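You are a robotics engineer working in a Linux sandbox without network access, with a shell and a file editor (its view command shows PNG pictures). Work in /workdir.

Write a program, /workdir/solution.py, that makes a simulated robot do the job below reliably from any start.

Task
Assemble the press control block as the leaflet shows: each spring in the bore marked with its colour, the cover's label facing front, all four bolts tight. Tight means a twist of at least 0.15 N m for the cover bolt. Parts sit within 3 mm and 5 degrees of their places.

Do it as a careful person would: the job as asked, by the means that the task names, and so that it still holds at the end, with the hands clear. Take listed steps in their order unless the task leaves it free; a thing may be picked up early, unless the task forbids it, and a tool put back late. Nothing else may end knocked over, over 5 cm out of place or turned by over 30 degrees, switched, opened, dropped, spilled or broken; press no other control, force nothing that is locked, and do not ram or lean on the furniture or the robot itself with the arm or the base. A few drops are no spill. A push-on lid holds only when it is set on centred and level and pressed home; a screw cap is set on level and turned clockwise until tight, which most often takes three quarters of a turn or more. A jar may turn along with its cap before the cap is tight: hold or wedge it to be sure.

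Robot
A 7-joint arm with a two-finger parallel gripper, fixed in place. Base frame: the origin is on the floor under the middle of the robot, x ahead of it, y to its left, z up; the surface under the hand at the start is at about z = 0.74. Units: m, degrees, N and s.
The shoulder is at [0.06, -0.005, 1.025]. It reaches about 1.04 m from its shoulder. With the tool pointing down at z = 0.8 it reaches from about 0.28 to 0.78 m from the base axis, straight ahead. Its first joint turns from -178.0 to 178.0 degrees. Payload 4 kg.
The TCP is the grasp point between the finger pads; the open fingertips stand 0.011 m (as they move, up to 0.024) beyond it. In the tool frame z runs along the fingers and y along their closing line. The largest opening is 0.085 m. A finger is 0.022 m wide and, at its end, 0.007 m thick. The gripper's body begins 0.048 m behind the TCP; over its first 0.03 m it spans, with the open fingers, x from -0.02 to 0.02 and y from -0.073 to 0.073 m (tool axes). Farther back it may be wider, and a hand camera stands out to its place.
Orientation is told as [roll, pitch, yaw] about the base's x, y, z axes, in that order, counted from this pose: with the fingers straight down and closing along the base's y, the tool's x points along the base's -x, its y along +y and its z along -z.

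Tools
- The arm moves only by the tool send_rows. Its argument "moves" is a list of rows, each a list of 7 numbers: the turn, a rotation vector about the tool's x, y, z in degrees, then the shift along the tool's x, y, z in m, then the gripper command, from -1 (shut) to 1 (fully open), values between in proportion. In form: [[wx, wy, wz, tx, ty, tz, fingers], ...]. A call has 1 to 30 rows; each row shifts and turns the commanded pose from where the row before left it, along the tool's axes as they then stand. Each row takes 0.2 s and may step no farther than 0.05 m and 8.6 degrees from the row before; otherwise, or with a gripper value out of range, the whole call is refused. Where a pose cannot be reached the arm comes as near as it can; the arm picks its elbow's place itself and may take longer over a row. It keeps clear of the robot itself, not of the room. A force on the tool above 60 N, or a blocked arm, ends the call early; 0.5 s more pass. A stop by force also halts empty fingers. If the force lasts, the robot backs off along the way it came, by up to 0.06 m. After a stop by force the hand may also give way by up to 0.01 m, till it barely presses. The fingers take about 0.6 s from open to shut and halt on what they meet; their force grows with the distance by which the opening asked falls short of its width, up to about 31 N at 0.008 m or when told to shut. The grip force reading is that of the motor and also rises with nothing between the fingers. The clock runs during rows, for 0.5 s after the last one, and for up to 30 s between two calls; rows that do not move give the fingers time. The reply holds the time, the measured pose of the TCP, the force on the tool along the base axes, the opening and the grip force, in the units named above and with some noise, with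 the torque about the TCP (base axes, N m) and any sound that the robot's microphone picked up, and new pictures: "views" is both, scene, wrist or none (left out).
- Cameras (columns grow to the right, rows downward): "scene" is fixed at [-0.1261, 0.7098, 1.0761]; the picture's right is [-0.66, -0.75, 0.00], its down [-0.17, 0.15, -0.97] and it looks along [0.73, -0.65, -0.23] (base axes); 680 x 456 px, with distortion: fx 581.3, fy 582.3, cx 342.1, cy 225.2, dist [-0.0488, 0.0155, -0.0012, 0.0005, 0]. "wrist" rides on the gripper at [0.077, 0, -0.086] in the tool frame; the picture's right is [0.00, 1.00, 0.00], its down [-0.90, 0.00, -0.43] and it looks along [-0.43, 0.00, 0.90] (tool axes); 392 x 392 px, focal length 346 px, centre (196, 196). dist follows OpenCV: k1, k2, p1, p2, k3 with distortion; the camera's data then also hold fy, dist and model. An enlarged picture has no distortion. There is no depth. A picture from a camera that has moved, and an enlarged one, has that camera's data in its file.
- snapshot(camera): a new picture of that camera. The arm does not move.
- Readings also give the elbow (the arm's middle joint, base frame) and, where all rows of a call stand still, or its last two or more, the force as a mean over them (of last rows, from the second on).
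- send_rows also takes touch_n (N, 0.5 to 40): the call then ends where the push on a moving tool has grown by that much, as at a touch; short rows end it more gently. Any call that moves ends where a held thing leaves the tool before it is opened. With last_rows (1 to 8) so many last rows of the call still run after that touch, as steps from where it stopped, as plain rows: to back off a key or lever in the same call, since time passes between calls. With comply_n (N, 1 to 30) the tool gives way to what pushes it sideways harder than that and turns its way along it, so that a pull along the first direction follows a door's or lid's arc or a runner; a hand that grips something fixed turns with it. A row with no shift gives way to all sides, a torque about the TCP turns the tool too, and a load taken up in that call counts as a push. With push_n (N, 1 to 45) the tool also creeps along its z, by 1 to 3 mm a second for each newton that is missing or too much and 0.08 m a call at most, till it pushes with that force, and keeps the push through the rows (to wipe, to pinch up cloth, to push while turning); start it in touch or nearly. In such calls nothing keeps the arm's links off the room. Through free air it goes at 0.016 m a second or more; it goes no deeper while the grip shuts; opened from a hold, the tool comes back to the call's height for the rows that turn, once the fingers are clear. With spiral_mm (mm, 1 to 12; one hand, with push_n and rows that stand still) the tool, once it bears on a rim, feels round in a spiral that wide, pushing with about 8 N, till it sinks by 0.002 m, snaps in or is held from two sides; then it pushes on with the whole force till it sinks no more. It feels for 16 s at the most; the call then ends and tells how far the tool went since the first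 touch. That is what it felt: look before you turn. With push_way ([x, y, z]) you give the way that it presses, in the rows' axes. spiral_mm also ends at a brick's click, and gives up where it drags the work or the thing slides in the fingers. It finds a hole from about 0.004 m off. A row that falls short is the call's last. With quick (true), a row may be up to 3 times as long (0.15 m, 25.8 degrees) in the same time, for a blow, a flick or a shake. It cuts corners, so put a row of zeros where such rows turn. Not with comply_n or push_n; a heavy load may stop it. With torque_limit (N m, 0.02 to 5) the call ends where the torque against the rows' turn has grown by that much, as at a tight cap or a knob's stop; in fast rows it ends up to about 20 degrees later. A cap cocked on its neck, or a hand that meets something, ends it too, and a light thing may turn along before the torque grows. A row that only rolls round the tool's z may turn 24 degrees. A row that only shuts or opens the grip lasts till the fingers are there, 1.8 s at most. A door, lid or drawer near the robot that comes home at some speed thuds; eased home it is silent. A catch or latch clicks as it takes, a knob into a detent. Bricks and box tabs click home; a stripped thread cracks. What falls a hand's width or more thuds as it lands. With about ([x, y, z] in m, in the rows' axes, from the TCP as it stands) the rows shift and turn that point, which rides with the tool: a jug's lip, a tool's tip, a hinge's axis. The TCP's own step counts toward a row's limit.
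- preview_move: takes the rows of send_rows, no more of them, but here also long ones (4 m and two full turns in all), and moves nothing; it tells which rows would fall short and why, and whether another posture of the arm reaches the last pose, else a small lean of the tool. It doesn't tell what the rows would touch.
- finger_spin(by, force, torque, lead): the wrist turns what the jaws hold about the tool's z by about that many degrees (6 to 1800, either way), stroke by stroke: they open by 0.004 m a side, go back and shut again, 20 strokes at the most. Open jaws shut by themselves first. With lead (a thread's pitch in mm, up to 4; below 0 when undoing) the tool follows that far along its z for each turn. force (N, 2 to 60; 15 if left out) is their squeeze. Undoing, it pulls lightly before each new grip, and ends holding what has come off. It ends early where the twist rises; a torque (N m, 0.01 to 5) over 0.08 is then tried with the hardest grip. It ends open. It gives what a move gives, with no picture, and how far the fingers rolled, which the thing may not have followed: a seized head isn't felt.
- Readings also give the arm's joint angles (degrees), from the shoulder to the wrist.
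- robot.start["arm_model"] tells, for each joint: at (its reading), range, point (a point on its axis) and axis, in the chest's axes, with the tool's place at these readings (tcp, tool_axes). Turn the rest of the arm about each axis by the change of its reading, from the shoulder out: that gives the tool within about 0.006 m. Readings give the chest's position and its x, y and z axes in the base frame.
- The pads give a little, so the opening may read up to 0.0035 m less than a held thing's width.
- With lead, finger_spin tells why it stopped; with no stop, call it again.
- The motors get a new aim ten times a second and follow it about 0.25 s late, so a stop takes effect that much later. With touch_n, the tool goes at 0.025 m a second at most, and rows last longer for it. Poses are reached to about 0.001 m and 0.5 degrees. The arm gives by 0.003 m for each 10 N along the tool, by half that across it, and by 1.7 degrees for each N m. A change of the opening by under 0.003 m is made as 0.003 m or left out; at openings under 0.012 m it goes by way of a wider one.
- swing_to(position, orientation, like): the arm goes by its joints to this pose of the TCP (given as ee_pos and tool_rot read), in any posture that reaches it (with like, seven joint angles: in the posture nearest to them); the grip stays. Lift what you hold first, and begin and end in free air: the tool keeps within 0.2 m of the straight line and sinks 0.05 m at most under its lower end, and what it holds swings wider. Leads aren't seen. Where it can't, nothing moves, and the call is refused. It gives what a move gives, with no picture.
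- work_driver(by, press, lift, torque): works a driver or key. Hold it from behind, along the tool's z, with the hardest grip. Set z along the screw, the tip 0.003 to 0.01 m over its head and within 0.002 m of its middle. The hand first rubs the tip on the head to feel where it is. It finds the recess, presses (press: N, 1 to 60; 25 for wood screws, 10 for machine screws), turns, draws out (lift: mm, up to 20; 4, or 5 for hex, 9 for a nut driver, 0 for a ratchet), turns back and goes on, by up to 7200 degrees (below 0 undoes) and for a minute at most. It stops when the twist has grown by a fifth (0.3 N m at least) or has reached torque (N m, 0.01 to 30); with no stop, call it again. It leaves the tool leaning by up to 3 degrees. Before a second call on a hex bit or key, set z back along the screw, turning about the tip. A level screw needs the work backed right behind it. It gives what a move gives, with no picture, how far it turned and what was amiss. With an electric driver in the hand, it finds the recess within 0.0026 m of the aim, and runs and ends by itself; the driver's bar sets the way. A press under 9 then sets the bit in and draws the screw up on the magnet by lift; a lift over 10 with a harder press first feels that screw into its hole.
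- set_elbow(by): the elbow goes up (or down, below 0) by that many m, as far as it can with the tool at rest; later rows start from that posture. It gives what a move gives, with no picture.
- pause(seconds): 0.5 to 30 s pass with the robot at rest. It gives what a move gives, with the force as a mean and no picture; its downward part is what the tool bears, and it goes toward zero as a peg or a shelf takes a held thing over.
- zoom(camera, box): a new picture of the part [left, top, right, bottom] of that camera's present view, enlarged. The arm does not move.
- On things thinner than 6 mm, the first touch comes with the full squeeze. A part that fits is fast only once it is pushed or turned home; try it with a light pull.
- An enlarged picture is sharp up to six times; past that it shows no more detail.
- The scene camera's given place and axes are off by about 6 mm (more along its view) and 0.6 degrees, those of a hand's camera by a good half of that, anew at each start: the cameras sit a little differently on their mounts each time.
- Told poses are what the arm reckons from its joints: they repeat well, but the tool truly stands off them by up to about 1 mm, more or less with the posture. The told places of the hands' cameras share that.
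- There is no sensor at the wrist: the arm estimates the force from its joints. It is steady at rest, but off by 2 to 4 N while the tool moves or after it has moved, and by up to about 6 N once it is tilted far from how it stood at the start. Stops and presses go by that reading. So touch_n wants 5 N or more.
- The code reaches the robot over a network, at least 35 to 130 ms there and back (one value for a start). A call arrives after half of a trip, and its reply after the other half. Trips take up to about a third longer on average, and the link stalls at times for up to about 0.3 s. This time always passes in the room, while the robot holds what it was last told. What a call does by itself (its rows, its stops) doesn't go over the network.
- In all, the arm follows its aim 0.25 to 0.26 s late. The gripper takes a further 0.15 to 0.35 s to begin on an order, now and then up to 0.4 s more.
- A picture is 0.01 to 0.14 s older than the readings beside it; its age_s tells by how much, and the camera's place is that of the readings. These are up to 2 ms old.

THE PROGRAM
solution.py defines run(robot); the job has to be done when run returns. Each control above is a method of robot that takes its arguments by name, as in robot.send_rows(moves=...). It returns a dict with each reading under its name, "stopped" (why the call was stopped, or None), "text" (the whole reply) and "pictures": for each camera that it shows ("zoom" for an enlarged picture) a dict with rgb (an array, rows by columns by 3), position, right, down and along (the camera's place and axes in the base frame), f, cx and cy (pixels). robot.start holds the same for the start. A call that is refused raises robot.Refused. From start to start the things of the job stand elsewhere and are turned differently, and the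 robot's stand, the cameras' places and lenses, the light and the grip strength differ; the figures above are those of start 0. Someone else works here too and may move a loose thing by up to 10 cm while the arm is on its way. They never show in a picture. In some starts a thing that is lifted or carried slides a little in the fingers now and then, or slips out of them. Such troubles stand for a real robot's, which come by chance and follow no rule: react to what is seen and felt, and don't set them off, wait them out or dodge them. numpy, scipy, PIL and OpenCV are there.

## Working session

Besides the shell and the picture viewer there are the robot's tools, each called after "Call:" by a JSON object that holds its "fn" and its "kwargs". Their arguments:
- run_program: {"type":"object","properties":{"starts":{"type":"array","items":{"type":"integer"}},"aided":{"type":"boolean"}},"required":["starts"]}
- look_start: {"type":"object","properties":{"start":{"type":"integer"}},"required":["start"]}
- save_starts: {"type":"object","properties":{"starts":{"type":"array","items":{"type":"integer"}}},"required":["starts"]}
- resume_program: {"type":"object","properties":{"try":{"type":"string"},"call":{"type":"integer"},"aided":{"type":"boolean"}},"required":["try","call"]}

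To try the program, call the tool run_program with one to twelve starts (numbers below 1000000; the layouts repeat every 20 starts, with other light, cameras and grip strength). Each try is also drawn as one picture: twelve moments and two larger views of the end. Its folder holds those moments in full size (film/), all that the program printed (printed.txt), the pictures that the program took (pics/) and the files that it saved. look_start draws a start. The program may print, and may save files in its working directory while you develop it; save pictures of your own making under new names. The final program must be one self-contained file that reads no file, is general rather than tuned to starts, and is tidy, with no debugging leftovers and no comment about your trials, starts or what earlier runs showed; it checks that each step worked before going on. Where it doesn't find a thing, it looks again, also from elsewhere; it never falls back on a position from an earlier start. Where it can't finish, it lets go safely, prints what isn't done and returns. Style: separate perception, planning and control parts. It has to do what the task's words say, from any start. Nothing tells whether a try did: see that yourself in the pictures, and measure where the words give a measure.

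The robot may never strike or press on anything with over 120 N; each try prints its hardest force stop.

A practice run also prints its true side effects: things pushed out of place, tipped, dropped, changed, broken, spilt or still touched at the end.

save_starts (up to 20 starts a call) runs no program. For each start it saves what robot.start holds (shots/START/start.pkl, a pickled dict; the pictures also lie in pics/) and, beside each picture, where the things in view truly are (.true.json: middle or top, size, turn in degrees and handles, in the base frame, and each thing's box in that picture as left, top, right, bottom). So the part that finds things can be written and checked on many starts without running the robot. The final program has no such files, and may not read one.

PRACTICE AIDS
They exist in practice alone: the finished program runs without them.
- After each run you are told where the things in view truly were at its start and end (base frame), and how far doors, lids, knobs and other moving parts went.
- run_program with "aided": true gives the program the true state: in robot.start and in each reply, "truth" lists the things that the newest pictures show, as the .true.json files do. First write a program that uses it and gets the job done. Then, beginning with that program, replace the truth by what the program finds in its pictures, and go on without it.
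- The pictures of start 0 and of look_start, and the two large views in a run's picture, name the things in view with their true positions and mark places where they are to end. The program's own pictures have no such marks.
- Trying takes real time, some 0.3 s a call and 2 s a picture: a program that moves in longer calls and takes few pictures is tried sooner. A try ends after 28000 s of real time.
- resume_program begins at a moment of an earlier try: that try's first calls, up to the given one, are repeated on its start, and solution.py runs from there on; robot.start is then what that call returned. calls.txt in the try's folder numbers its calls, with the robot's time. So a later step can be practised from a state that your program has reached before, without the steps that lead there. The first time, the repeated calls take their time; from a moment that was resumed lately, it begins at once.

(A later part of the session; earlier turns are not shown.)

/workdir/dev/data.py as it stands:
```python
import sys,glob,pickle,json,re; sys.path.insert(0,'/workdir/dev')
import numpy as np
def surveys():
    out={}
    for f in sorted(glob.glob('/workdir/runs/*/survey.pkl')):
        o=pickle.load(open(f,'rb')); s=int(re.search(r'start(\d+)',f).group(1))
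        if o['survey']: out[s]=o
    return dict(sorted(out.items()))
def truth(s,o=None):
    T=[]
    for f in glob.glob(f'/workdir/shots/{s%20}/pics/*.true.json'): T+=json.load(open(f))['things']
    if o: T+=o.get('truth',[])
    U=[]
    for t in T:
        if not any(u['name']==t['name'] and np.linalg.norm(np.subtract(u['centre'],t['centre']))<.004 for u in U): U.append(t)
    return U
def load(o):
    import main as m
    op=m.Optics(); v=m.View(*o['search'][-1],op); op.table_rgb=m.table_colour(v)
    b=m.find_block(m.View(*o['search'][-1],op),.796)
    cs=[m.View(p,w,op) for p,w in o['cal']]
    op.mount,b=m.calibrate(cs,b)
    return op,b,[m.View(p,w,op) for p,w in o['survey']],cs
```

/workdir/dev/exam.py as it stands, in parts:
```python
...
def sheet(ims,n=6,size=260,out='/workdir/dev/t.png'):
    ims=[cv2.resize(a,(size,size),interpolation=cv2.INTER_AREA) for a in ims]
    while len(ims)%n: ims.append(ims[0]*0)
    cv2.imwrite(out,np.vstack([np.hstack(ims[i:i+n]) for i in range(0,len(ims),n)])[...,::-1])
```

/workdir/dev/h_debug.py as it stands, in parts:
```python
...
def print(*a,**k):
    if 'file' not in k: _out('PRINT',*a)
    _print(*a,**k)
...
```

```bash
cd /workdir; cat src/d_survey.py src/e_stray.py; cat dev/h_debug.py dev/build.py dev/runlib.py dev/exam.py
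```

```text
# ---- The survey of the bench ----

@dataclass
class Bench:
    """What stands on the table, and what has been put into the block."""
    block: Block
    leaflet: Leaflet = None
    cover: Frame = None
    racks: list = field(default_factory=list)
    key: list = field(default_factory=list)
    parts: list = field(default_factory=list)
    free: list = field(default_factory=list)
    filled: list = field(default_factory=list)
    covered: bool = False

    @property
    def cover_seat(self):
        return Frame(self.block.point(0, 0, COVER_SIZE[2]), self.block.yaw)

    def missing(self):
        """The kinds of which there are too few, on the table and in the block together."""
        kinds = [thing.kind for thing in self.parts + self.filled]
        return [kind for kind, count in PARTS_LIST.items() if kinds.count(kind) < count]

    def bodies(self):
        """The block and the cover."""
        cover = self.cover_seat if self.covered else self.cover
        return [self.block.solid] + ([cover_solid(cover)] if cover else [])

    def small_things(self):
        parts = self.parts + [Part(seat.kind, seat.top(self.block)) for seat in self.filled]
        return self.key + [part.solid for part in parts]

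    def solids(self):
        return self.bodies() + self.racks + self.small_things() + [self.leaflet] * bool(self.leaflet)

    def footprints(self):
        """What covers the table widely: the block, the cover, the leaflet and all behind it."""
        return self.bodies() + ([self.leaflet.footprint] if self.leaflet else [])

    def levels(self, kind, place):
        """The heights on which a part may rest at that place."""
        table = self.block.table
        levels = [table] + [solid.frame.origin[2] for solid in self.bodies() + self.racks
                            if solid.beside(place) < 0.01]
        in_rack = kind.raised and any(rack.beside(place) < -8 * MM for rack in self.racks)
        return levels + [table + kind.raised] * bool(in_rack)

    def lookalikes(self, kind, level):
        """The known things that could be taken for a part of this kind that rests at that level."""
        if kind.look == "grey":
            return self.solids()
        beside = [body for body in self.bodies() if body.frame.origin[2] > level + MM]
        return beside + self.small_things() + [self.leaflet] * bool(self.leaflet)


def disc(radius):
    """A round filter kernel with a radius in cells."""
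    ticks = np.arange(-np.ceil(radius), np.ceil(radius) + 1)
    return np.clip(radius + 0.5 - np.hypot(*np.meshgrid(ticks, ticks)), 0, 1).astype(np.float32)


class Chart:
    """Lays views over one another on level planes. A thing is sharp only at its own height."""

    HALF, CELL = np.array([0.4, 0.64]), 1.5 * MM

    def __init__(self, views, block):
        self.views = views
        self.table = block.table
        self.corner = Frame(block.point(*-self.HALF, -BLOCK_SIZE[2]), block.yaw)
        self.size = tuple(int(cells) for cells in 2 * self.HALF / self.CELL)
        self.clear = [view.clear for view in views]
        self.bare = self.mean("table", 0, unseen=0.5)
        self.clear = [view.clear * self.over_table(view) for view in views]

    def over_table(self, view):
        """One where the view looks at the table's top or at what stands on it."""
        bare = cv2.erode((self.bare > 0.9).astype(np.uint8), np.ones((7, 7), np.uint8))
        rim = max(cv2.findContours(bare, cv2.RETR_EXTERNAL, cv2.CHAIN_APPROX_SIMPLE)[0],
                  key=cv2.contourArea)
        beyond = np.ones_like(view.clear)
        view.blot(beyond, np.array([self.place(cell, 0) for cell in cv2.convexHull(rim)[:, 0]]))
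        return 1 - beyond

    def place(self, cell, height):
        return self.corner.point(cell[0] * self.CELL, cell[1] * self.CELL, height)

    def lay(self, view, image, height):
        lens = np.array([[view.focal, 0, view.centre[0] - 0.5],
                         [0, view.focal, view.centre[1] - 0.5], [0, 0, 1]])
        plane = np.c_[turn_z(self.corner.yaw)[:, :2] * self.CELL,
                      self.place((0, 0), height) - view.place]
        return cv2.warpPerspective(image, lens @ view.axes.T @ plane, self.size,
                                   flags=cv2.INTER_LINEAR | cv2.WARP_INVERSE_MAP)

    def sums(self, look, height, hiding=()):
        """The summed look at that height, and how many views see each cell past `hiding`."""
        total, count = 0, 0
        for view, clear in zip(self.views, self.clear):
            clear = clear.copy()
            for solid in hiding:
                view.blot(clear, solid.corners(self.table, 2 * MM))
            total += self.lay(view, view.shade(look) * clear, height)
            count += self.lay(view, clear, height)
        return total, count

    def mean(self, look, height, unseen=0.0):
        total, count = self.sums(look, height)
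        return np.where(count > 0.5, total / np.maximum(count, 0.5), unseen).astype(np.float32)

    def erase(self, image, solid, margin):
        """Clear the solid's footprint from the chart."""
        cells = self.corner.local(solid.corners(self.table, margin))[:, :2] / self.CELL
        cv2.fillConvexPoly(image, cv2.convexHull(cells.round().astype(np.int32)), 0)

    def boxes(self, mask, height, narrowest):
        """The upright boxes around the mask's patches, each with its longer side along y."""
        kernel = (disc(narrowest / 2 / self.CELL) > 0.5).astype(np.uint8)
        mask = cv2.morphologyEx(mask.astype(np.uint8), cv2.MORPH_OPEN, kernel)
        for rim in cv2.findContours(mask, cv2.RETR_EXTERNAL, cv2.CHAIN_APPROX_SIMPLE)[0]:
            middle, (across, along), angle = cv2.minAreaRect(rim)
            if across > along:
                across, along, angle = along, across, angle + 90
            yield Prism(Frame(self.place(middle, height), self.corner.yaw + angle),
                        ((across + 1) * self.CELL / 2, (along + 1) * self.CELL / 2))

    def spots(self, look, height, radius, hiding):
        """How much each cell looks like the middle of a round top of that radius."""
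        total, count = self.sums(look, height, hiding)
        inner, outer = disc(radius / self.CELL), disc((radius + 5 * MM) / self.CELL)
        gap = disc((radius + 1.5 * MM) / self.CELL)
        ring = outer - np.pad(gap, (len(outer) - len(gap)) // 2)
        within, around = (cv2.filter2D(total, -1, kernel) / np.maximum(
            cv2.filter2D(count, -1, kernel), 0.9 * kernel.sum()) for kernel in (inner, ring))
        return (within - around) * (cv2.filter2D(count, -1, ring) > 0.8 * ring.sum())


def find_leaflet(chart):
    """The leaflet, from the straight foot of the large patch that hides the table."""
    cell = 4 * chart.CELL
    hidden = cv2.resize(1 - chart.bare, None, fx=0.25, fy=0.25, interpolation=cv2.INTER_AREA)
    width, best = round(LEAFLET_WIDTH / cell), (0.55, None)
    pattern = np.zeros((width + 9 - width % 2, 27), np.float32)
    pattern[:, 11:13] = -1 / (2 * width)
    pattern[:, 13:] = -0.3 / (14 * 8)
    pattern[4:-4, 13:] = 1 / (14 * width)
    for angle in np.arange(-45, 45, 0.5):
        turn = cv2.getRotationMatrix2D((hidden.shape[1] / 2, hidden.shape[0] / 2), angle, 1)
        turned = cv2.warpAffine(hidden, turn, hidden.shape[::-1], borderValue=0.5)
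        _, score, _, foot = cv2.minMaxLoc(cv2.filter2D(turned, -1, pattern))
        if score > best[0]:
            foot = cv2.invertAffineTransform(turn) @ (foot[0] - 0.5, foot[1], 1)
            best = score, Leaflet(Frame(chart.place(4 * foot + 1.5, 0), chart.corner.yaw + angle))
    return best[1]


def cover_outline():
    x, y = COVER_SIZE[:2] / 2
    corners = [(-x, -y, 0), (x, -y, 0), (x, y, 0), (-x, y, 0)]
    return joined([arc(COVER_HOLE_RADIUS, (*hole, 0), count=20) for hole in BOLT_HOLES]
                  + [line(corners[i - 1], corners[i], (30, 12)[i % 2]) for i in range(4)])


def label_evidence(views, cover):
    """Above zero if the label is on the frame's front, below zero if it is on its back."""
    evidence = 0.0
    for view, side in product(views, (1, -1)):
        middle, flanks = (np.array([cover.point(-side * COVER_SIZE[0] / 2, y * MM, z * MM)
                                    for y in places for z in (-13, -16, -19)])
                          for places in (range(-30, 31, 4), (-72, -64, -56, 56, 64, 72)))
        facing = unit(view.place - middle.mean(axis=0)) @ turn_z(cover.yaw) @ (-side, 0, 0)
        red = view.relative[..., 0].copy()
        if (facing > 0.15 and view.sample(view.clear, np.vstack([middle, flanks])).mean() > 0.95
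                and view.sample(view.shade("blue"), flanks).mean() > 0.4):
            paler = np.log(view.sample(red, middle).mean() / np.median(view.sample(red, flanks)))
            evidence += side * facing * np.clip(2.5 * (paler - 0.6), -1, 1)
    return evidence


def find_cover(chart, bench):
    """The cover's frame, turned so that the label is most likely on its front."""
    blue = chart.mean("blue", COVER_SIZE[2])
    for solid in bench.footprints():
        chart.erase(blue, solid, 0.0)
    for box in chart.boxes(cv2.blur(blue, (3, 3)) > 0.7, COVER_SIZE[2], narrowest=0.018):
        if np.all(np.abs(2 * np.array(box.half) - COVER_SIZE[:2]) < (0.012, 0.02)):
            cover = box.frame
            return replace(cover, yaw=wrap(cover.yaw + 180 * (label_evidence(chart.views, cover) < 0)))
    return None


def find_racks(chart, bench):
    height = RACK_SIZES[:, 2].mean()
    white = chart.mean("white", height)
    for solid in bench.footprints():
        chart.erase(white, solid, 8 * MM)
    white = cv2.morphologyEx(white, cv2.MORPH_CLOSE, np.ones((13, 13), np.uint8))
    racks = []
    for box in chart.boxes(white > 0.6, height, narrowest=0.027):
        if box.half[0] < 0.035 and box.half[1] > 0.1:
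            size = min(RACK_SIZES, key=lambda size: abs(size[1] - 2 * box.half[1]))
            if abs(size[1] - 2 * box.half[1]) > 7 * MM:
                size = np.r_[2 * np.array(box.half), RACK_SIZES[:, 2].max()]
            racks.append(standing_box(box.frame, size, chart.table))
    return racks


def find_key(chart, bench):
    """The key's red handle and its stand."""
    red = chart.mean("red", KEY_HEIGHT - 9 * MM)
    for solid in bench.footprints():
        chart.erase(red, solid, 4 * MM)
    return [solid for handle in chart.boxes(red > 0.7, KEY_HEIGHT, narrowest=0.008)
            if handle.half[1] > 0.022 for solid in
            (replace(handle, radius=MM), standing_box(handle.frame, KEY_STAND_SIZE, chart.table))]


def find_parts(chart, bench):
    """The round parts that stand on the table or in a rack, the likeliest first."""
    tall = [solid for solid in (bench.block.solid, bench.leaflet) if solid]
    scores = {}
    for kind, height, weight in [(CAGE, 54, 1.15), (POPPET, 54, 1.0), (DOWEL, 30, 1.0),
                                 (ORIFICE, 24, 1.4), (BOLT, 58, 1.35),
                                 *((spring, 35, 1.3) for spring in SPRINGS.values())]:
        hiding = tall + bench.racks * (kind.look == "grey")
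        scores[kind] = weight * chart.spots(kind.look, height * MM, kind.radius, hiding)
        for solid in bench.footprints() + bench.key + bench.racks * (not kind.raised):
            chart.erase(scores[kind], solid, 0.6 * kind.radius)
    parts = []
    while True:
        kind = max(scores, key=lambda kind: scores[kind].max())
        _, best, _, cell = cv2.minMaxLoc(scores[kind])
        if best < 0.45:
            return parts
        place = chart.place(cell, kind.length)
        racked = any(rack.beside(place) < -10 * MM for rack in bench.racks)
        part = Part(kind, place + UP * kind.raised * racked)
        real = racked or kind is not BOLT
        for other in scores if real else [kind]:
            chart.erase(scores[other], part.solid, other.radius)
        if real:
            parts.append(part)


def find_free_spots(chart):
    """Places on the table with bare table all round, each with that patch's radius."""
    room = cv2.distanceTransform((chart.bare > 0.6).astype(np.uint8), cv2.DIST_L2, 5) * chart.CELL
    return [(chart.place((x, y), 0), room[y, x]) for x in range(0, chart.size[0], 16)
            for y in range(0, chart.size[1], 16) if room[y, x] > 0.035]


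def survey_bench(chart, known):
    """The bench with everything that the chart shows around the block."""
    bench = replace(known, leaflet=find_leaflet(chart) or known.leaflet, cover=None)
    if not bench.covered:
        bench.cover = find_cover(chart, bench)
    racks = find_racks(chart, bench)
    bench.racks = racks if len(racks) >= len(known.racks) else known.racks
    bench.key = find_key(chart, bench) or known.key
    bench.parts = find_parts(chart, bench)
    bench.free = find_free_spots(chart)
    return bench


# ---- Parts that have fallen or have been moved ----

NEUTRAL_SHADE = 0.35
FLAT_BONUS = 0.06


def find_leads(chart, bench, kind, most=5):
    """Places that show the kind's look where no known thing accounts for it, the likeliest first."""
    body = bench.bodies()[-1 if bench.covered else 0]
    bases = [(0, None), (RACK_SIZES[:, 2].mean(), bench.racks),
             (body.frame.origin[2] - chart.table, [body])][:1 if kind.look == "grey" else 3]
    scores = {}
    for (base, supports), rise in product(bases, (kind.foot_radius, kind.length)):
        hiding = bench.lookalikes(kind, chart.table + base)
        score = chart.spots(kind.look, base + rise, kind.foot_radius, hiding)
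        beside = np.ones_like(score)
        for solid in supports or []:
            chart.erase(beside, solid, 5 * MM)
        for solid in hiding:
            chart.erase(score, solid.footprint if solid is bench.leaflet else solid, MM)
        for colour in COLOURS:
            chart.erase(score, Prism(Frame(bench.block.mark(colour), 0), radius=MARK_RADIUS), 3 * MM)
        scores[base + rise] = score if supports is None else score * (1 - beside)
    leads = []
    while len(leads) < most:
        height = max(scores, key=lambda height: scores[height].max())
        _, best, _, cell = cv2.minMaxLoc(scores[height])
        if best < 0.2:
            break
        leads.append(chart.place(cell, height))
        trace("lead", kind.name, best=best, at=leads[-1] * 1000)
        for score in scores.values():
            chart.erase(score, Prism(Frame(leads[-1], 0)), 0.025)
    return leads


def silhouette_probes(kind):
    """Points just inside and outside of a part's silhouette, and how much each counts.

    Each row holds the way along the axis, the way across it, the end's bulge, the way past the
    end and the weight.
    """
    half = kind.length / 2
    flanks = [(half - depth, side * (kind.radius_at(depth) + out * MM), 0, 0, weight / 16)
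              for depth in np.linspace(2 * MM, kind.length - 2 * MM, 8) for side in (1, -1)
              for out, weight in ((-3.5, 0.25), (-1.3, 0.4), (1.3, -0.4), (3.5, -0.25))]
    ends = [(end * half, across * radius, end * radius, end * out * MM, weight / 6)
            for end, radius in ((1, kind.radius), (-1, kind.foot_radius)) for across in (-0.4, 0, 0.4)
            for out, weight in ((-1.6, 0.35), (1.3, -0.2), (3.5, -0.15))]
    return np.array(flanks + ends, float)


def silhouette_scores(views, images, probes, racks, middles, axes):
    """For each placing of a part: how much more of its look lies inside its outline than around."""
    along, across, bulge, past, weight = probes.T
    spine = middles[:, None] + along[:, None] * axes[:, None]
    sunk = np.any([rack.distance(spine) < 0 for rack in racks], axis=0)
    total = 0
    for view, image in zip(views, images):
        rays = unit(middles - view.place)
        side = unit(np.cross(axes, rays) + 1e-9)
        ahead = past + bulge * np.abs(np.sum(axes * rays, axis=1, keepdims=True))
        points = spine + across[:, None] * side[:, None] + ahead[..., None] * np.cross(rays, side)[:, None]
        total += np.where(sunk, 0.4 * (weight > 0), view.sample(image, points)) @ weight
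    return total / len(views)


def look_images(views, bench, kind, near):
    """How much each view shows of the kind's look, with known things of that look greyed out."""
    images = []
    for view in views:
        known = view.clear.copy()
        for solid in bench.lookalikes(kind, near[2]):
            view.blot(known, solid.corners(bench.block.table, MM))
        image = NEUTRAL_SHADE + known * (view.shade(kind.look) - NEUTRAL_SHADE)
        images.append(cv2.GaussianBlur(image, (0, 0), 0.7 * MM / view.pixel_size(near)))
    return images


def fit_silhouette(score_of, kind, seeds, floor, flat):
    """The best-scoring part, by random search from the seeds: flat on the floor, or anyhow over it."""
    random = np.random.default_rng(0)
    middles = random.choice(seeds, 2000 if flat else 6000)
    axes = random.normal(size=middles.shape)
    lying = Part(kind, UP, turn_y(kind.lying_tilt) @ UP).resting(floor)
    for spread in 4 * MM * 0.72 ** np.arange(9):
        if flat:
            axes = unit(axes * (1, 1, 0)) * lying.axis[0] + UP * lying.axis[2]
            middles[:, 2] = lying.middle[2]
        axes = unit(axes)
        reach = kind.length / 2 * np.abs(axes[:, 2]) + kind.foot_radius * np.hypot(*axes[:, :2].T)
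        scores = score_of(middles, axes) - 0.05 * np.maximum(floor - MM + reach - middles[:, 2], 0) / MM
        best = np.argsort(-scores)[:40]
        middle, axis, score = middles[best[0]], axes[best[0]], scores[best[0]]
        middles, axes = np.repeat(middles[best], 40, axis=0), np.repeat(axes[best], 40, axis=0)
        middles = middles + random.normal(0, spread, middles.shape)
        axes = axes + random.normal(0, 1.5 * spread / kind.length, axes.shape)
        axes[::4] *= -1
        middles[0], axes[0] = middle, axis
    return score, Part(kind, middle + axis * kind.length / 2, axis)


def find_fallen(views, bench, kind, near):
    """The part that lies or leans around that place, by its silhouette; None if there is none."""
    images, table = look_images(views, bench, kind, near), bench.block.table
    ticks = np.arange(-0.036, 0.037, 2 * MM)
    grid = near + np.array(list(product(ticks, ticks, ticks)))
    grid = grid[grid[:, 2] > table + 3 * MM]
    filled = np.min([view.sample(image, grid) for view, image in zip(views, images)], axis=0)
    if filled.max() < NEUTRAL_SHADE + 0.05:
        return None
    seeds = grid[filled > (NEUTRAL_SHADE + filled.max()) / 2]
    score_of = partial(silhouette_scores, views, images, silhouette_probes(kind), bench.racks)
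    best, part = fit_silhouette(score_of, kind, seeds, table, flat=False)
    trace("free", kind.name, score=best, tilt=part.tilt, mid=part.middle * 1000)
    for level in bench.levels(kind, part.middle):
        score, flat = fit_silhouette(score_of, kind, seeds, level, flat=True)
        trace("flat", kind.name, score=score, level=level * 1000)
        if score + FLAT_BONUS > best:
            best, part = score + FLAT_BONUS, flat
    return part if best > 0.42 else None


def find_standing(views, bench, kind, near):
    """The part that stands near that place on its foot or on its top, by the rings on its end."""
    best, part = SURE_FIT, None
    for level, rings in product(bench.levels(kind, near), filter(None, (kind.rings, kind.foot_rings))):
        outline = ring_outline(rings)
        rough = views[0].on_level(views[0].project(near), level + kind.length)
        end, _ = locate(views[0], outline, rough, 0.016)
        places, shares = zip(*(locate(view, outline, end, 2.5 * MM) for view in views))
        score = np.mean(shares) - 0.15 * max(np.max(np.linalg.norm(places - end, axis=1)) / MM - 1, 0)
        trace("standing", kind.name, level=level * 1000, share=score, foot=rings is not kind.rings, look=any(shows_look(view, kind, end) for view in views))
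        if score > best and any(shows_look(view, kind, end) for view in views):
            best = score
            part = Part(kind, end) if rings is kind.rings else Part(kind, end - UP * kind.length, -UP)
    return part


def ribbing(view, part):
    """How sharply the flank changes along the axis where the part should have its grooves."""
    depths = np.arange(*part.kind.ribbed, 0.25 * MM)
    side = unit(np.cross(part.axis, view.place - part.middle))
    turns = np.linspace(-0.7, 0.7, 15)[:, None]
    around = part.kind.radius * (np.cos(turns) * np.cross(side, part.axis) + np.sin(turns) * side)
    flank = part.top - depths[:, None, None] * part.axis + around
    brightness = np.log(view.sample(view.relative, flank).mean(axis=-1) + 0.05)
    return np.sort(np.abs(brightness[3:] - brightness[:-3]).mean(axis=1))[-len(depths) // 4:].mean()


def identify(views, bench, kind, near):
    """The part of this kind that the close views show near that place; None if there is none."""
    if part := find_standing(views, bench, kind, near):
        return part
    part = find_fallen(views, bench, kind, near)
    if part and kind.ribbed:
        trace("ribs", a=[ribbing(view, part) for view in views], b=[ribbing(view, part.reversed()) for view in views])
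        return max(part, part.reversed(), key=lambda way: sum(ribbing(view, way) for view in views))
    return part.reversed() if part and kind.ends_alike and part.tilt > 90 else part


import time as _time, traceback as _tb
_S={'truth':[],'t':0,'n':0,'t0':_time.time()}
_NAME={'cage':'valve cage','poppet':'hollow poppet','dowel':'dowel pin','orifice':'brass orifice','bolt':'cover bolt','tight bolt':'cover bolt','cover':'control cover',**{f'{c} spring':f'{c} poppet spring' for c in COLOURS}}
_log=open('trace.txt','w'); _q=open('joints.txt','w')
def _out(*a):
    print('%.0f p%d'%(_S['t'],_S['n']),*a,file=_log,flush=True)
def trace(*words,**values):
    extra=''
    if words[0] in('HAND','SEAT') and _S['truth']:
        T=[t for t in _S['truth'] if _NAME[words[1]] in t['name']]
        if T:
            top=values['top']/1000; t=min(T,key=lambda t:np.linalg.norm(t['centre']-top))
            L=next((k.length for k in (CAGE,POPPET,DOWEL,ORIFICE,BOLT,*SPRINGS.values()) if words[1].endswith(k.name)),.032)
            d=(np.array(t['centre'])+UP*L/2-top)@turn_z(values.get('heading',0))*1000
            extra='TRUE d=%s tilt=%s yaw=%s'%(np.round(d,1).tolist(),t.get('tilt'),t.get('yaw'))
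    if words[0]=='EXAM' and _S['truth']:
        T=[t for t in _S['truth'] if _NAME[words[1]] in t['name']]
        if T:
            t=min(T,key=lambda t:np.linalg.norm(t['centre']-values.get('mid',values['near'])/1000))
            extra='TRUE %s tilt=%s yaw=%s'%(t['centre'],t.get('tilt'),t.get('yaw'))
    _out(*words,*['%s=%s'%(k,np.round(np.array(v,float),2).tolist()) for k,v in values.items()],extra)
class _Spy:
    def __init__(s,r): s.r=r; s.start=r.start; s.Refused=r.Refused
    def __getattr__(s,name):
        f=getattr(s.r,name)
        def call(**k):
            r=f(**k)
            if r.get('pictures'): _S['n']+=1; _S['truth']=r.get('truth') or []
            _S['t']=r.get('time',_S['t'])
            if 'joint angles' in r: _q.write('%.1f %s %s %s\n'%(_S['t'],name,r['ee_pos'],r['joint angles'])); _q.flush()
            if r.get('stopped') and 'as was asked' not in r['stopped']: _out('STOP',name,r['stopped'],r.get('ee_pos'),r.get('grip_width'))
            for key in r:
                if 'sound' in key or 'heard' in key: _out('SOUND',key,r[key])
            return r
        return call
import pickle as _pk
_identify=identify; _ex=[]
def _pic(v): return dict(rgb=v.rgb.astype(np.uint8),f=v.focal,cx=v.centre[0],cy=v.centre[1],position=v.told_place,right=v.told_axes[:,0],down=v.told_axes[:,1],along=v.told_axes[:,2])
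def _plain(b):
    P=lambda s:(s.frame.origin,s.frame.yaw,s.half,s.radius)
    return dict(block=(b.block.origin,b.block.yaw,b.block.bore_y),leaflet=b.leaflet and (b.leaflet.frame.origin,b.leaflet.frame.yaw),cover=b.cover and (b.cover.origin,b.cover.yaw),racks=[P(s) for s in b.racks],key=[P(s) for s in b.key],parts=[(p.kind.name,p.top,p.axis) for p in b.parts],filled=[(s.kind.name,s.hole) for s in b.filled],covered=b.covered,free=b.free)
def identify(views,bench,kind,near):
    _ex.append(dict(views=[(_pic(v),v.opening) for v in views],optics=(_S['arm'].optics.mount,_S['arm'].optics.table_rgb),bench=_plain(bench),kind=kind.name,near=near,truth=_S['truth'],t=_S['t']))
    _pk.dump(_ex,open('exam.pkl','wb'))
    return _identify(views,bench,kind,near)
_init=Arm.__init__
def _init2(self,robot): _init(self,robot); _S['arm']=self
Arm.__init__=_init2
_run=run
_print=print
def print(*a,**k):
    if 'file' not in k: _out('PRINT',*a)
    _print(*a,**k)
def run(robot):
    try: _run(_Spy(robot))
    except Exception: _print(_tb.format_exc()[-900:]); _out(_tb.format_exc())
    _print('sim %.0f real %.0f pics %d'%(_S['t'],_time.time()-_S['t0'],_S['n']))
import glob,sys
src=''.join(open(f).read() for f in sorted(glob.glob('/workdir/src/*.py')))
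open('/workdir/dev/main.py','w').write(src)
for h in sys.argv[1:]: src+='\n\n'+open(f'/workdir/dev/{h}.py').read()
open('/workdir/solution.py','w').write(src)
from data import *; import cv2
def pics(run):
    fs=[f for f in sorted(glob.glob(f'/workdir/runs/{run}/pics/*.png')) if 'scene' not in f and not f.endswith('000_wrist.png')]
    return [None]+fs
def pic(f):
    p=json.load(open(f.replace('.png','.json'))); p['rgb']=cv2.imread(f)[...,::-1].copy(); return p
from data import *
import cv2, main as m
KINDS={k.name:k for k in m.PARTS_LIST}
NAME={'cage':'valve cage','poppet':'hollow poppet','dowel':'dowel pin','orifice':'brass orifice','bolt':'cover bolt','cover':'control cover',**{f'{c} spring':f'{c} poppet spring' for c in m.COLOURS}}
def bench_of(d):
    P=lambda s:m.Prism(m.Frame(s[0],s[1]),s[2],s[3])
    return m.Bench(m.Block(*d['block']),d['leaflet'] and m.Leaflet(m.Frame(*d['leaflet'])),d['cover'] and m.Frame(*d['cover']),[P(s) for s in d['racks']],[P(s) for s in d['key']],[m.Part(KINDS[n],t,a) for n,t,a in d['parts']],d['free'],[m.Seat(KINDS[n],h,'') for n,h in d['filled']],d['covered'])
def exams(pat='*'):
    for f in sorted(glob.glob(f'/workdir/runs/{pat}/exam.pkl')):
        for i,e in enumerate(pickle.load(open(f,'rb'))):
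            op=m.Optics(*e['optics']); e['id']=f.split('/')[-2]+':%d'%i
            e['V']=[m.View(p,w,op) for p,w in e['views']]; e['B']=bench_of(e['bench']); e['K']=KINDS.get(e['kind'])
            T=[t for t in e['truth'] if NAME[e['kind']] in t['name']]
            e['T']=min(T,key=lambda t:np.linalg.norm(t['centre']-e['near'])) if T else None
            if e['T'] and np.linalg.norm(e['T']['centre']-e['near'])>.06: e['T']=None
            yield e
def sheet(ims,n=6,size=260,out='/workdir/dev/t.png'):
    ims=[cv2.resize(a,(size,size),interpolation=cv2.INTER_AREA) for a in ims]
    while len(ims)%n: ims.append(ims[0]*0)
    cv2.imwrite(out,np.vstack([np.hstack(ims[i:i+n]) for i in range(0,len(ims),n)])[...,::-1])
```

```bash
cd /workdir; ls runs | tail -12; for s in 4 5 9 14; do echo == $s; ls runs/024_start$s; ls runs/024_start$s/pics | grep png | sed -n '1,6p;$p'; ls runs/024_start$s/pics | grep -c png; tail -2 runs/024_start$s/trace.txt | cut -c1-200; done; grep -n "insert\|HAND\|marks" runs/024_start14/trace.txt | cut -c1-170 | head -90
```

```text
021_start7
021_start8
021_start9
022_start1
022_start15
022_start19
022_start8
023_start0
024_start14
024_start4
024_start5
024_start9
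== 4
calls.txt
film
film.png
joints.txt
pics
printed.txt
solution.py
trace.txt
000_scene.png
000_wrist.png
005_wrist.png
007_wrist.png
010_wrist.png
012_wrist.png
560_zoom.png
84
1268 p82 SEAT bolt top=[648.34, 17.16, 835.22] TRUE d=[-0.3, 0.8, 0.3] tilt=0 yaw=-168.0
1270 p82 PRINT The block is assembled.
== 5
calls.txt
exam.pkl
film
film.png
joints.txt
pics
printed.txt
solution.py
trace.txt
000_scene.png
000_wrist.png
005_wrist.png
007_wrist.png
009_wrist.png
012_wrist.png
998_zoom.png
216
2241 p214 SEAT bolt top=[597.03, 18.48, 835.73] TRUE d=[1.0, -0.5, -0.2] tilt=0 yaw=18.0
2243 p214 PRINT The block is assembled.
== 9
calls.txt
film
film.png
joints.txt
pics
printed.txt
solution.py
trace.txt
000_scene.png
000_wrist.png
005_wrist.png
007_wrist.png
009_wrist.png
012_wrist.png
726_wrist.png
161
901 p159 set down short=0.0 
906 p159 PRINT Not done: cover, bolt 1, bolt 2, bolt 3, bolt 4, tightening bolt 1, tightening bolt 2, tightening bolt 3, tightening bolt 4
== 14
calls.txt
exam.pkl
film
film.png
joints.txt
pics
printed.txt
solution.py
trace.txt
000_scene.png
000_wrist.png
005_wrist.png
007_wrist.png
010_wrist.png
012_wrist.png
963_wrist.png
223
1192 p221 PRINT cover: it slipped out of the fingers
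1195 p221 PRINT Not done: cover, bolt 1, bolt 2, bolt 3, bolt 4, tightening bolt 1, tightening bolt 2, tightening bolt 3, tightening bolt 4
5:73 p23 HAND cage top=[579.14, 205.52, 885.72] heading=271.55 TRUE d=[-0.5, -0.1, 0.3] tilt=0 yaw=24.0
6:73 p23 marks n=1.0 shift=[0.23, 0.07, 0.0] 
7:80 p23 insert short=0.0 entry=36.8 drop=7.57 force=[1.1, -0.1, -2.9] 
36:208 p46 HAND cage top=[579.77, 149.09, 885.92] heading=265.98 TRUE d=[0.1, 0.2, 0.1] tilt=1 yaw=-69.0
37:208 p46 marks n=1.0 shift=[-0.02, 0.61, 0.0] 
38:214 p46 insert short=0.0 entry=36.9 drop=7.57 force=[1.4, 1.3, -1.0] 
44:236 p49 HAND cage top=[580.38, 93.34, 886.88] heading=270.18 TRUE d=[-0.7, 0.6, 1.1] tilt=0 yaw=-164.0
45:236 p49 marks n=1.0 shift=[-0.3, -0.05, 0.0] 
46:242 p49 insert short=0.0 entry=33.37 drop=10.86 force=[0.5, 1.9, -2.6] 
52:261 p52 HAND poppet top=[578.89, 205.37, 885.94] heading=271.59 TRUE d=[-0.6, 0.1, 0.1] tilt=0 yaw=-42.0
53:261 p52 marks n=1.0 shift=[0.8, -0.09, 0.0] 
54:265 p52 insert short=0.0 entry=35.58 drop=10.86 force=[4.1, -0.8, -1.4] 
60:284 p55 HAND poppet top=[580.57, 149.4, 886.62] heading=266.01 TRUE d=[-0.6, 0.4, -0.6] tilt=1 yaw=-50.0
61:284 p55 marks n=1.0 shift=[-0.32, 0.06, 0.0] 
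62:292 p55 insert short=0.0 entry=32.27 drop=14.14 force=[1.2, -0.9, -0.5] 
69:315 p58 HAND poppet top=[580.02, 93.46, 886.27] heading=270.17 TRUE d=[0.5, -0.0, -0.3] tilt=1 yaw=170.0
70:315 p58 marks n=1.0 shift=[-0.02, -0.36, 0.0] 
71:322 p58 insert short=0.0 entry=31.37 drop=14.14 force=[0.8, -1.6, -1.0] 
77:342 p61 HAND green spring top=[579.65, 204.47, 869.63] heading=271.53 TRUE d=[0.5, 0.3, -0.6] tilt=1 yaw=-30.0
78:342 p61 marks n=1.0 shift=[0.22, 0.31, 0.0] 
79:346 p61 insert short=22.24 entry=0.18 drop=7.57 force=[-0.3, 0.9, -1.2] 
80:348 p62 HAND green spring top=[579.71, 204.93, 870.74] heading=271.56 TRUE d=[0.9, 0.3, -0.7] tilt=4 yaw=-30.0
81:348 p62 marks n=1.0 shift=[0.16, 0.14, 0.0] 
82:353 p62 insert short=22.15 entry=0.27 drop=7.57 force=[-0.6, 1.0, -1.7] 
83:355 p63 HAND green spring top=[580.26, 205.03, 870.02] heading=271.56 TRUE d=[2.1, 0.7, -0.0] tilt=6 yaw=-31.0
84:355 p63 marks n=1.0 shift=[0.08, -0.13, 0.0] 
85:360 p63 insert short=22.13 entry=0.3 drop=7.57 force=[0.6, -1.1, 0.5] 
86:362 p64 HAND green spring top=[579.49, 205.61, 869.18] heading=271.55 TRUE d=[1.6, 0.5, -0.2] tilt=7 yaw=-30.0
87:362 p64 marks n=1.0 shift=[-0.1, 0.02, 0.0] 
88:368 p64 insert short=20.79 entry=1.64 drop=7.57 force=[1.2, 1.5, -1.3] 
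89:370 p65 HAND green spring top=[579.95, 205.31, 869.94] heading=271.55 TRUE d=[3.3, -0.0, 1.1] tilt=15 yaw=-33.0
90:370 p65 marks n=1.0 shift=[-0.02, -0.13, 0.0] 
91:375 p65 insert short=21.05 entry=1.38 drop=7.57 force=[0.4, 0.8, 1.5] 
92:376 p66 HAND green spring top=[579.56, 205.5, 870.28] heading=271.54 TRUE d=[4.5, 0.3, 1.7] tilt=22 yaw=-38.0
93:376 p66 marks n=1.0 shift=[-0.05, 0.21, 0.0] 
94:382 p66 insert short=20.89 entry=1.54 drop=7.57 force=[0.2, 1.3, -0.6] 
137:593 p106 HAND green spring top=[578.73, 204.42, 870.17] heading=271.53 TRUE d=[0.4, 0.3, -0.2] tilt=179 yaw=178.0
138:593 p106 marks n=1.0 shift=[0.85, 0.75, 0.0] 
139:596 p106 insert short=22.18 entry=0.25 drop=7.57 force=[1.4, 1.4, -0.8] 
140:598 p107 HAND green spring top=[580.1, 205.4, 870.13] heading=271.57 TRUE d=[0.4, -0.1, -0.1] tilt=179 yaw=178.0
141:598 p107 marks n=1.0 shift=[-0.35, -0.46, 0.0] 
142:604 p107 insert short=0.0 entry=23.19 drop=7.57 force=[1.5, 3.1, 0.0] 
148:626 p110 HAND red spring top=[580.57, 148.21, 869.13] heading=266.0 TRUE d=[0.2, 0.4, -0.1] tilt=1 yaw=-44.0
149:626 p110 marks n=1.0 shift=[-0.46, 0.23, 0.0] 
150:630 p110 insert short=0.0 entry=23.09 drop=7.57 force=[1.4, 1.7, -0.6] 
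156:649 p113 HAND blue spring top=[580.89, 92.47, 869.14] heading=270.18 TRUE d=[-0.5, 0.1, -0.1] tilt=1 yaw=-35.0
157:649 p113 marks n=1.0 shift=[-0.19, -0.25, 0.0] 
158:652 p113 insert short=0.0 entry=22.47 drop=7.57 force=[1.8, 0.8, -0.5] 
164:678 p116 HAND orifice top=[596.34, 121.93, 856.54] heading=272.75 TRUE d=[-1.0, 0.7, 0.5] tilt=0 yaw=-131.0
165:678 p116 marks n=1.0 shift=[0.18, 0.16, 0.0] 
166:684 p116 insert short=0.0 entry=9.15 drop=2.71 force=[0.5, -0.4, -0.8] 
172:710 p119 HAND dowel top=[595.52, 177.19, 862.54] heading=268.33 TRUE d=[0.2, 0.5, -0.5] tilt=1 yaw=-69.0
173:710 p119 marks n=2.0 shift=[0.32, -0.05, 0.0] 
174:713 p119 insert short=0.0 entry=6.08 drop=9.57 force=[2.4, 0.0, -1.2] 
180:736 p122 HAND dowel top=[564.38, 121.52, 863.47] heading=273.51 TRUE d=[-0.4, 0.6, -1.5] tilt=1 yaw=48.0
181:736 p122 marks n=1.0 shift=[-0.38, 0.37, 0.0] 
182:742 p122 insert short=0.0 entry=7.15 drop=9.57 force=[1.0, -0.7, -0.2] 
190:769 p126 HAND cover top=[600.78, 149.7, 864.49] heading=90.38 TRUE d=[1.3, -0.2, -0.5] tilt=0 yaw=-90.0
200:838 p142 HAND cover top=[600.68, 148.97, 864.6] heading=90.35 TRUE d=[1.0, -0.3, 0.4] tilt=0 yaw=-90.0
210:912 p158 HAND cover top=[600.27, 150.77, 863.27] heading=90.37 TRUE d=[0.2, 0.3, -0.3] tilt=0 yaw=-90.0
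221:984 p174 HAND cover top=[600.36, 148.98, 864.59] heading=90.36 TRUE d=[2.0, 0.3, 0.4] tilt=0 yaw=-90.0
231:1055 p190 HAND cover top=[601.21, 148.59, 864.97] heading=90.34 TRUE d=[0.4, -0.8, -1.0] tilt=0 yaw=-90.0
241:1127 p206 HAND cover top=[600.01, 148.79, 864.49] heading=90.39 TRUE d=[0.2, 0.0, -0.5] tilt=0 yaw=-90.0
```

```bash
cd /workdir; cat > dev/runlib.py <<'E'
from data import *; import cv2, os
def pics(run):
    fs=[f for f in glob.glob(f'/workdir/runs/{run}/pics/*.png') if 'scene' not in f and not f.endswith('/000_wrist.png')]
    return [None]+sorted(fs,key=lambda f:int(os.path.basename(f).split('_')[0]))
def pic(f):
    p=json.load(open(f.replace('.png','.json'))); p['rgb']=cv2.imread(f)[...,::-1].copy(); return p
E
cd dev; python3 - <<'E'
from runlib import *; from exam import sheet
P=pics('024_start14')
sheet([pic(P[n])['rgb'] for n in (23,52,61,110,113,116,119,126)],n=4,size=392)
print([P[n] for n in (61,126)])
E
sed -n 94,136p ../runs/024_start14/trace.txt | cut -c1-220; cat ../runs/024_start14/printed.txt | tail -30 | cut -c1-200
```

```text
['/workdir/runs/024_start14/pics/290_zoom.png', '/workdir/runs/024_start14/pics/636_wrist.png']
382 p66 insert short=20.89 entry=1.54 drop=7.57 force=[0.2, 1.3, -0.6] 
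383 p66 PRINT green spring: it does not go into its hole
392 p66 set down short=9.96 
402 p67 block moved=[-0.48, -0.36, 0.0] yaw=0.0 
426 p79 stock 9 [] 
426 p79 lead green spring best=0.6 at=[642.85, 388.59, 746.22] 
426 p79 lead green spring best=0.42 at=[560.31, 207.92, 834.22] 
426 p79 lead green spring best=0.3 at=[669.74, 402.3, 746.22] 
446 p81 elbow q=[-18.1, 60.2, -48.4, 94.3, -20.0, 16.6, 88.8] to=[10.5, 48.5, 1.8, 95.6, -81.9, 45.3, 131.1] 
447 p82 standing green spring level=740.22 share=-0.06 foot=0.0 look=1.0 
447 p82 free green spring score=0.79 tilt=88.78 mid=[654.41, 395.32, 745.77] 
447 p82 flat green spring score=0.78 level=740.22 
447 p82 EXAM green spring views=3.0 near=[642.85, 388.59, 746.22] mid=[654.38, 395.27, 746.22] tilt=90.0 az=31.07 TRUE [0.654, 0.396, 0.746] tilt=90 yaw=-61.0
447 p82 righting lean=0.0 roll=2.58 width=12.0 down=-0.0 to=[484.73, 352.76, 768.42] 
458 p82 PRINT green spring: the fingers did not close on it
467 p82 elbow q=[75.1, 23.1, 81.6, 101.0, -36.3, 57.7, 33.5] to=[59.2, 12.9, 52.4, 100.5, -17.1, 50.3, 15.9] 
468 p83 block moved=[-0.07, -0.22, 0.0] yaw=-0.08 
494 p95 stock 9 [] 
494 p95 lead green spring best=0.63 at=[720.78, 441.29, 746.22] 
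494 p95 lead green spring best=0.42 at=[560.32, 207.72, 834.22] 
494 p95 lead green spring best=0.29 at=[747.69, 454.97, 746.22] 
511 p97 elbow q=[-8.7, 66.4, -47.2, 74.0, -7.2, 25.5, 74.4] to=[6.7, 57.4, -12.6, 74.9, -60.1, 38.0, 108.6] 
512 p98 standing green spring level=740.22 share=-0.02 foot=0.0 look=1.0 
512 p98 free green spring score=0.75 tilt=88.39 mid=[733.1, 448.02, 746.17] 
512 p98 flat green spring score=0.75 level=740.22 
512 p98 EXAM green spring views=3.0 near=[720.78, 441.29, 746.22] mid=[733.04, 447.95, 746.22] tilt=90.0 az=31.14 TRUE [0.732, 0.449, 0.746] tilt=90 yaw=119.0
512 p98 righting lean=30.0 roll=2.52 width=12.0 down=30.0 to=[485.67, 349.36, 768.24] 
523 p98 took width=11.5 short=0.0 
529 p98 elbow q=[94.2, 61.9, 73.9, 100.8, -52.4, 42.5, -21.6] to=[66.6, 40.8, 19.0, 99.8, 28.9, 32.0, -89.9] 
535 p98 set down short=0.0 
544 p101 standing green spring level=740.22 share=0.05 foot=0.0 look=1.0 
544 p101 free green spring score=0.75 tilt=83.4 mid=[489.06, 348.73, 747.38] 
544 p101 flat green spring score=0.73 level=740.22 
544 p101 EXAM green spring views=3.0 near=[490.39, 348.26, 746.22] mid=[488.93, 348.69, 746.22] tilt=90.0 az=-11.57 TRUE [0.489, 0.35, 0.746] tilt=90 yaw=77.0
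544 p101 righting lean=-20.0 roll=50.43 width=12.0 down=70.0 to=[474.25, 361.34, 762.32] 
555 p101 took width=11.5 short=0.0 
565 p101 set down short=0.0 
577 p104 standing green spring level=740.22 share=0.72 foot=0.0 look=1.0 
577 p104 EXAM green spring views=3.0 near=[490.39, 348.26, 759.22] mid=[490.32, 347.92, 759.22] tilt=0.0 az=0.0 TRUE [0.49, 0.349, 0.759] tilt=180 yaw=126.0
581 p105 locate green spring share=0.85 moved=[0.35, 0.44, 0.0] painted=1.0 
581 p105 plan green spring lean=0.0 roll=0.0 top=[490.67, 348.36, 778.22] 
586 p105 took width=12.0 short=0.0 
592 p105 elbow q=[-3.4, 53.4, -53.2, 73.8, 42.1, 73.3, 41.3] to=[18.3, 42.5, -6.0, 75.2, 4.7, 62.8, 66.7] 
cage in the red bore: it slipped out of the fingers
green spring: it does not go into its hole
green spring: the fingers did not close on it
cover: the block is not where it was
cover: the block is not where it was
cover: the block is not where it was
cover: the block is not where it was
cover: the block is not where it was
cover: the block is not where it was
cover: it slipped out of the fingers
Not done: cover, bolt 1, bolt 2, bolt 3, bolt 4, tightening bolt 1, tightening bolt 2, tightening bolt 3, tightening bolt 4
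sim 1195 real 1548 pics 221
```

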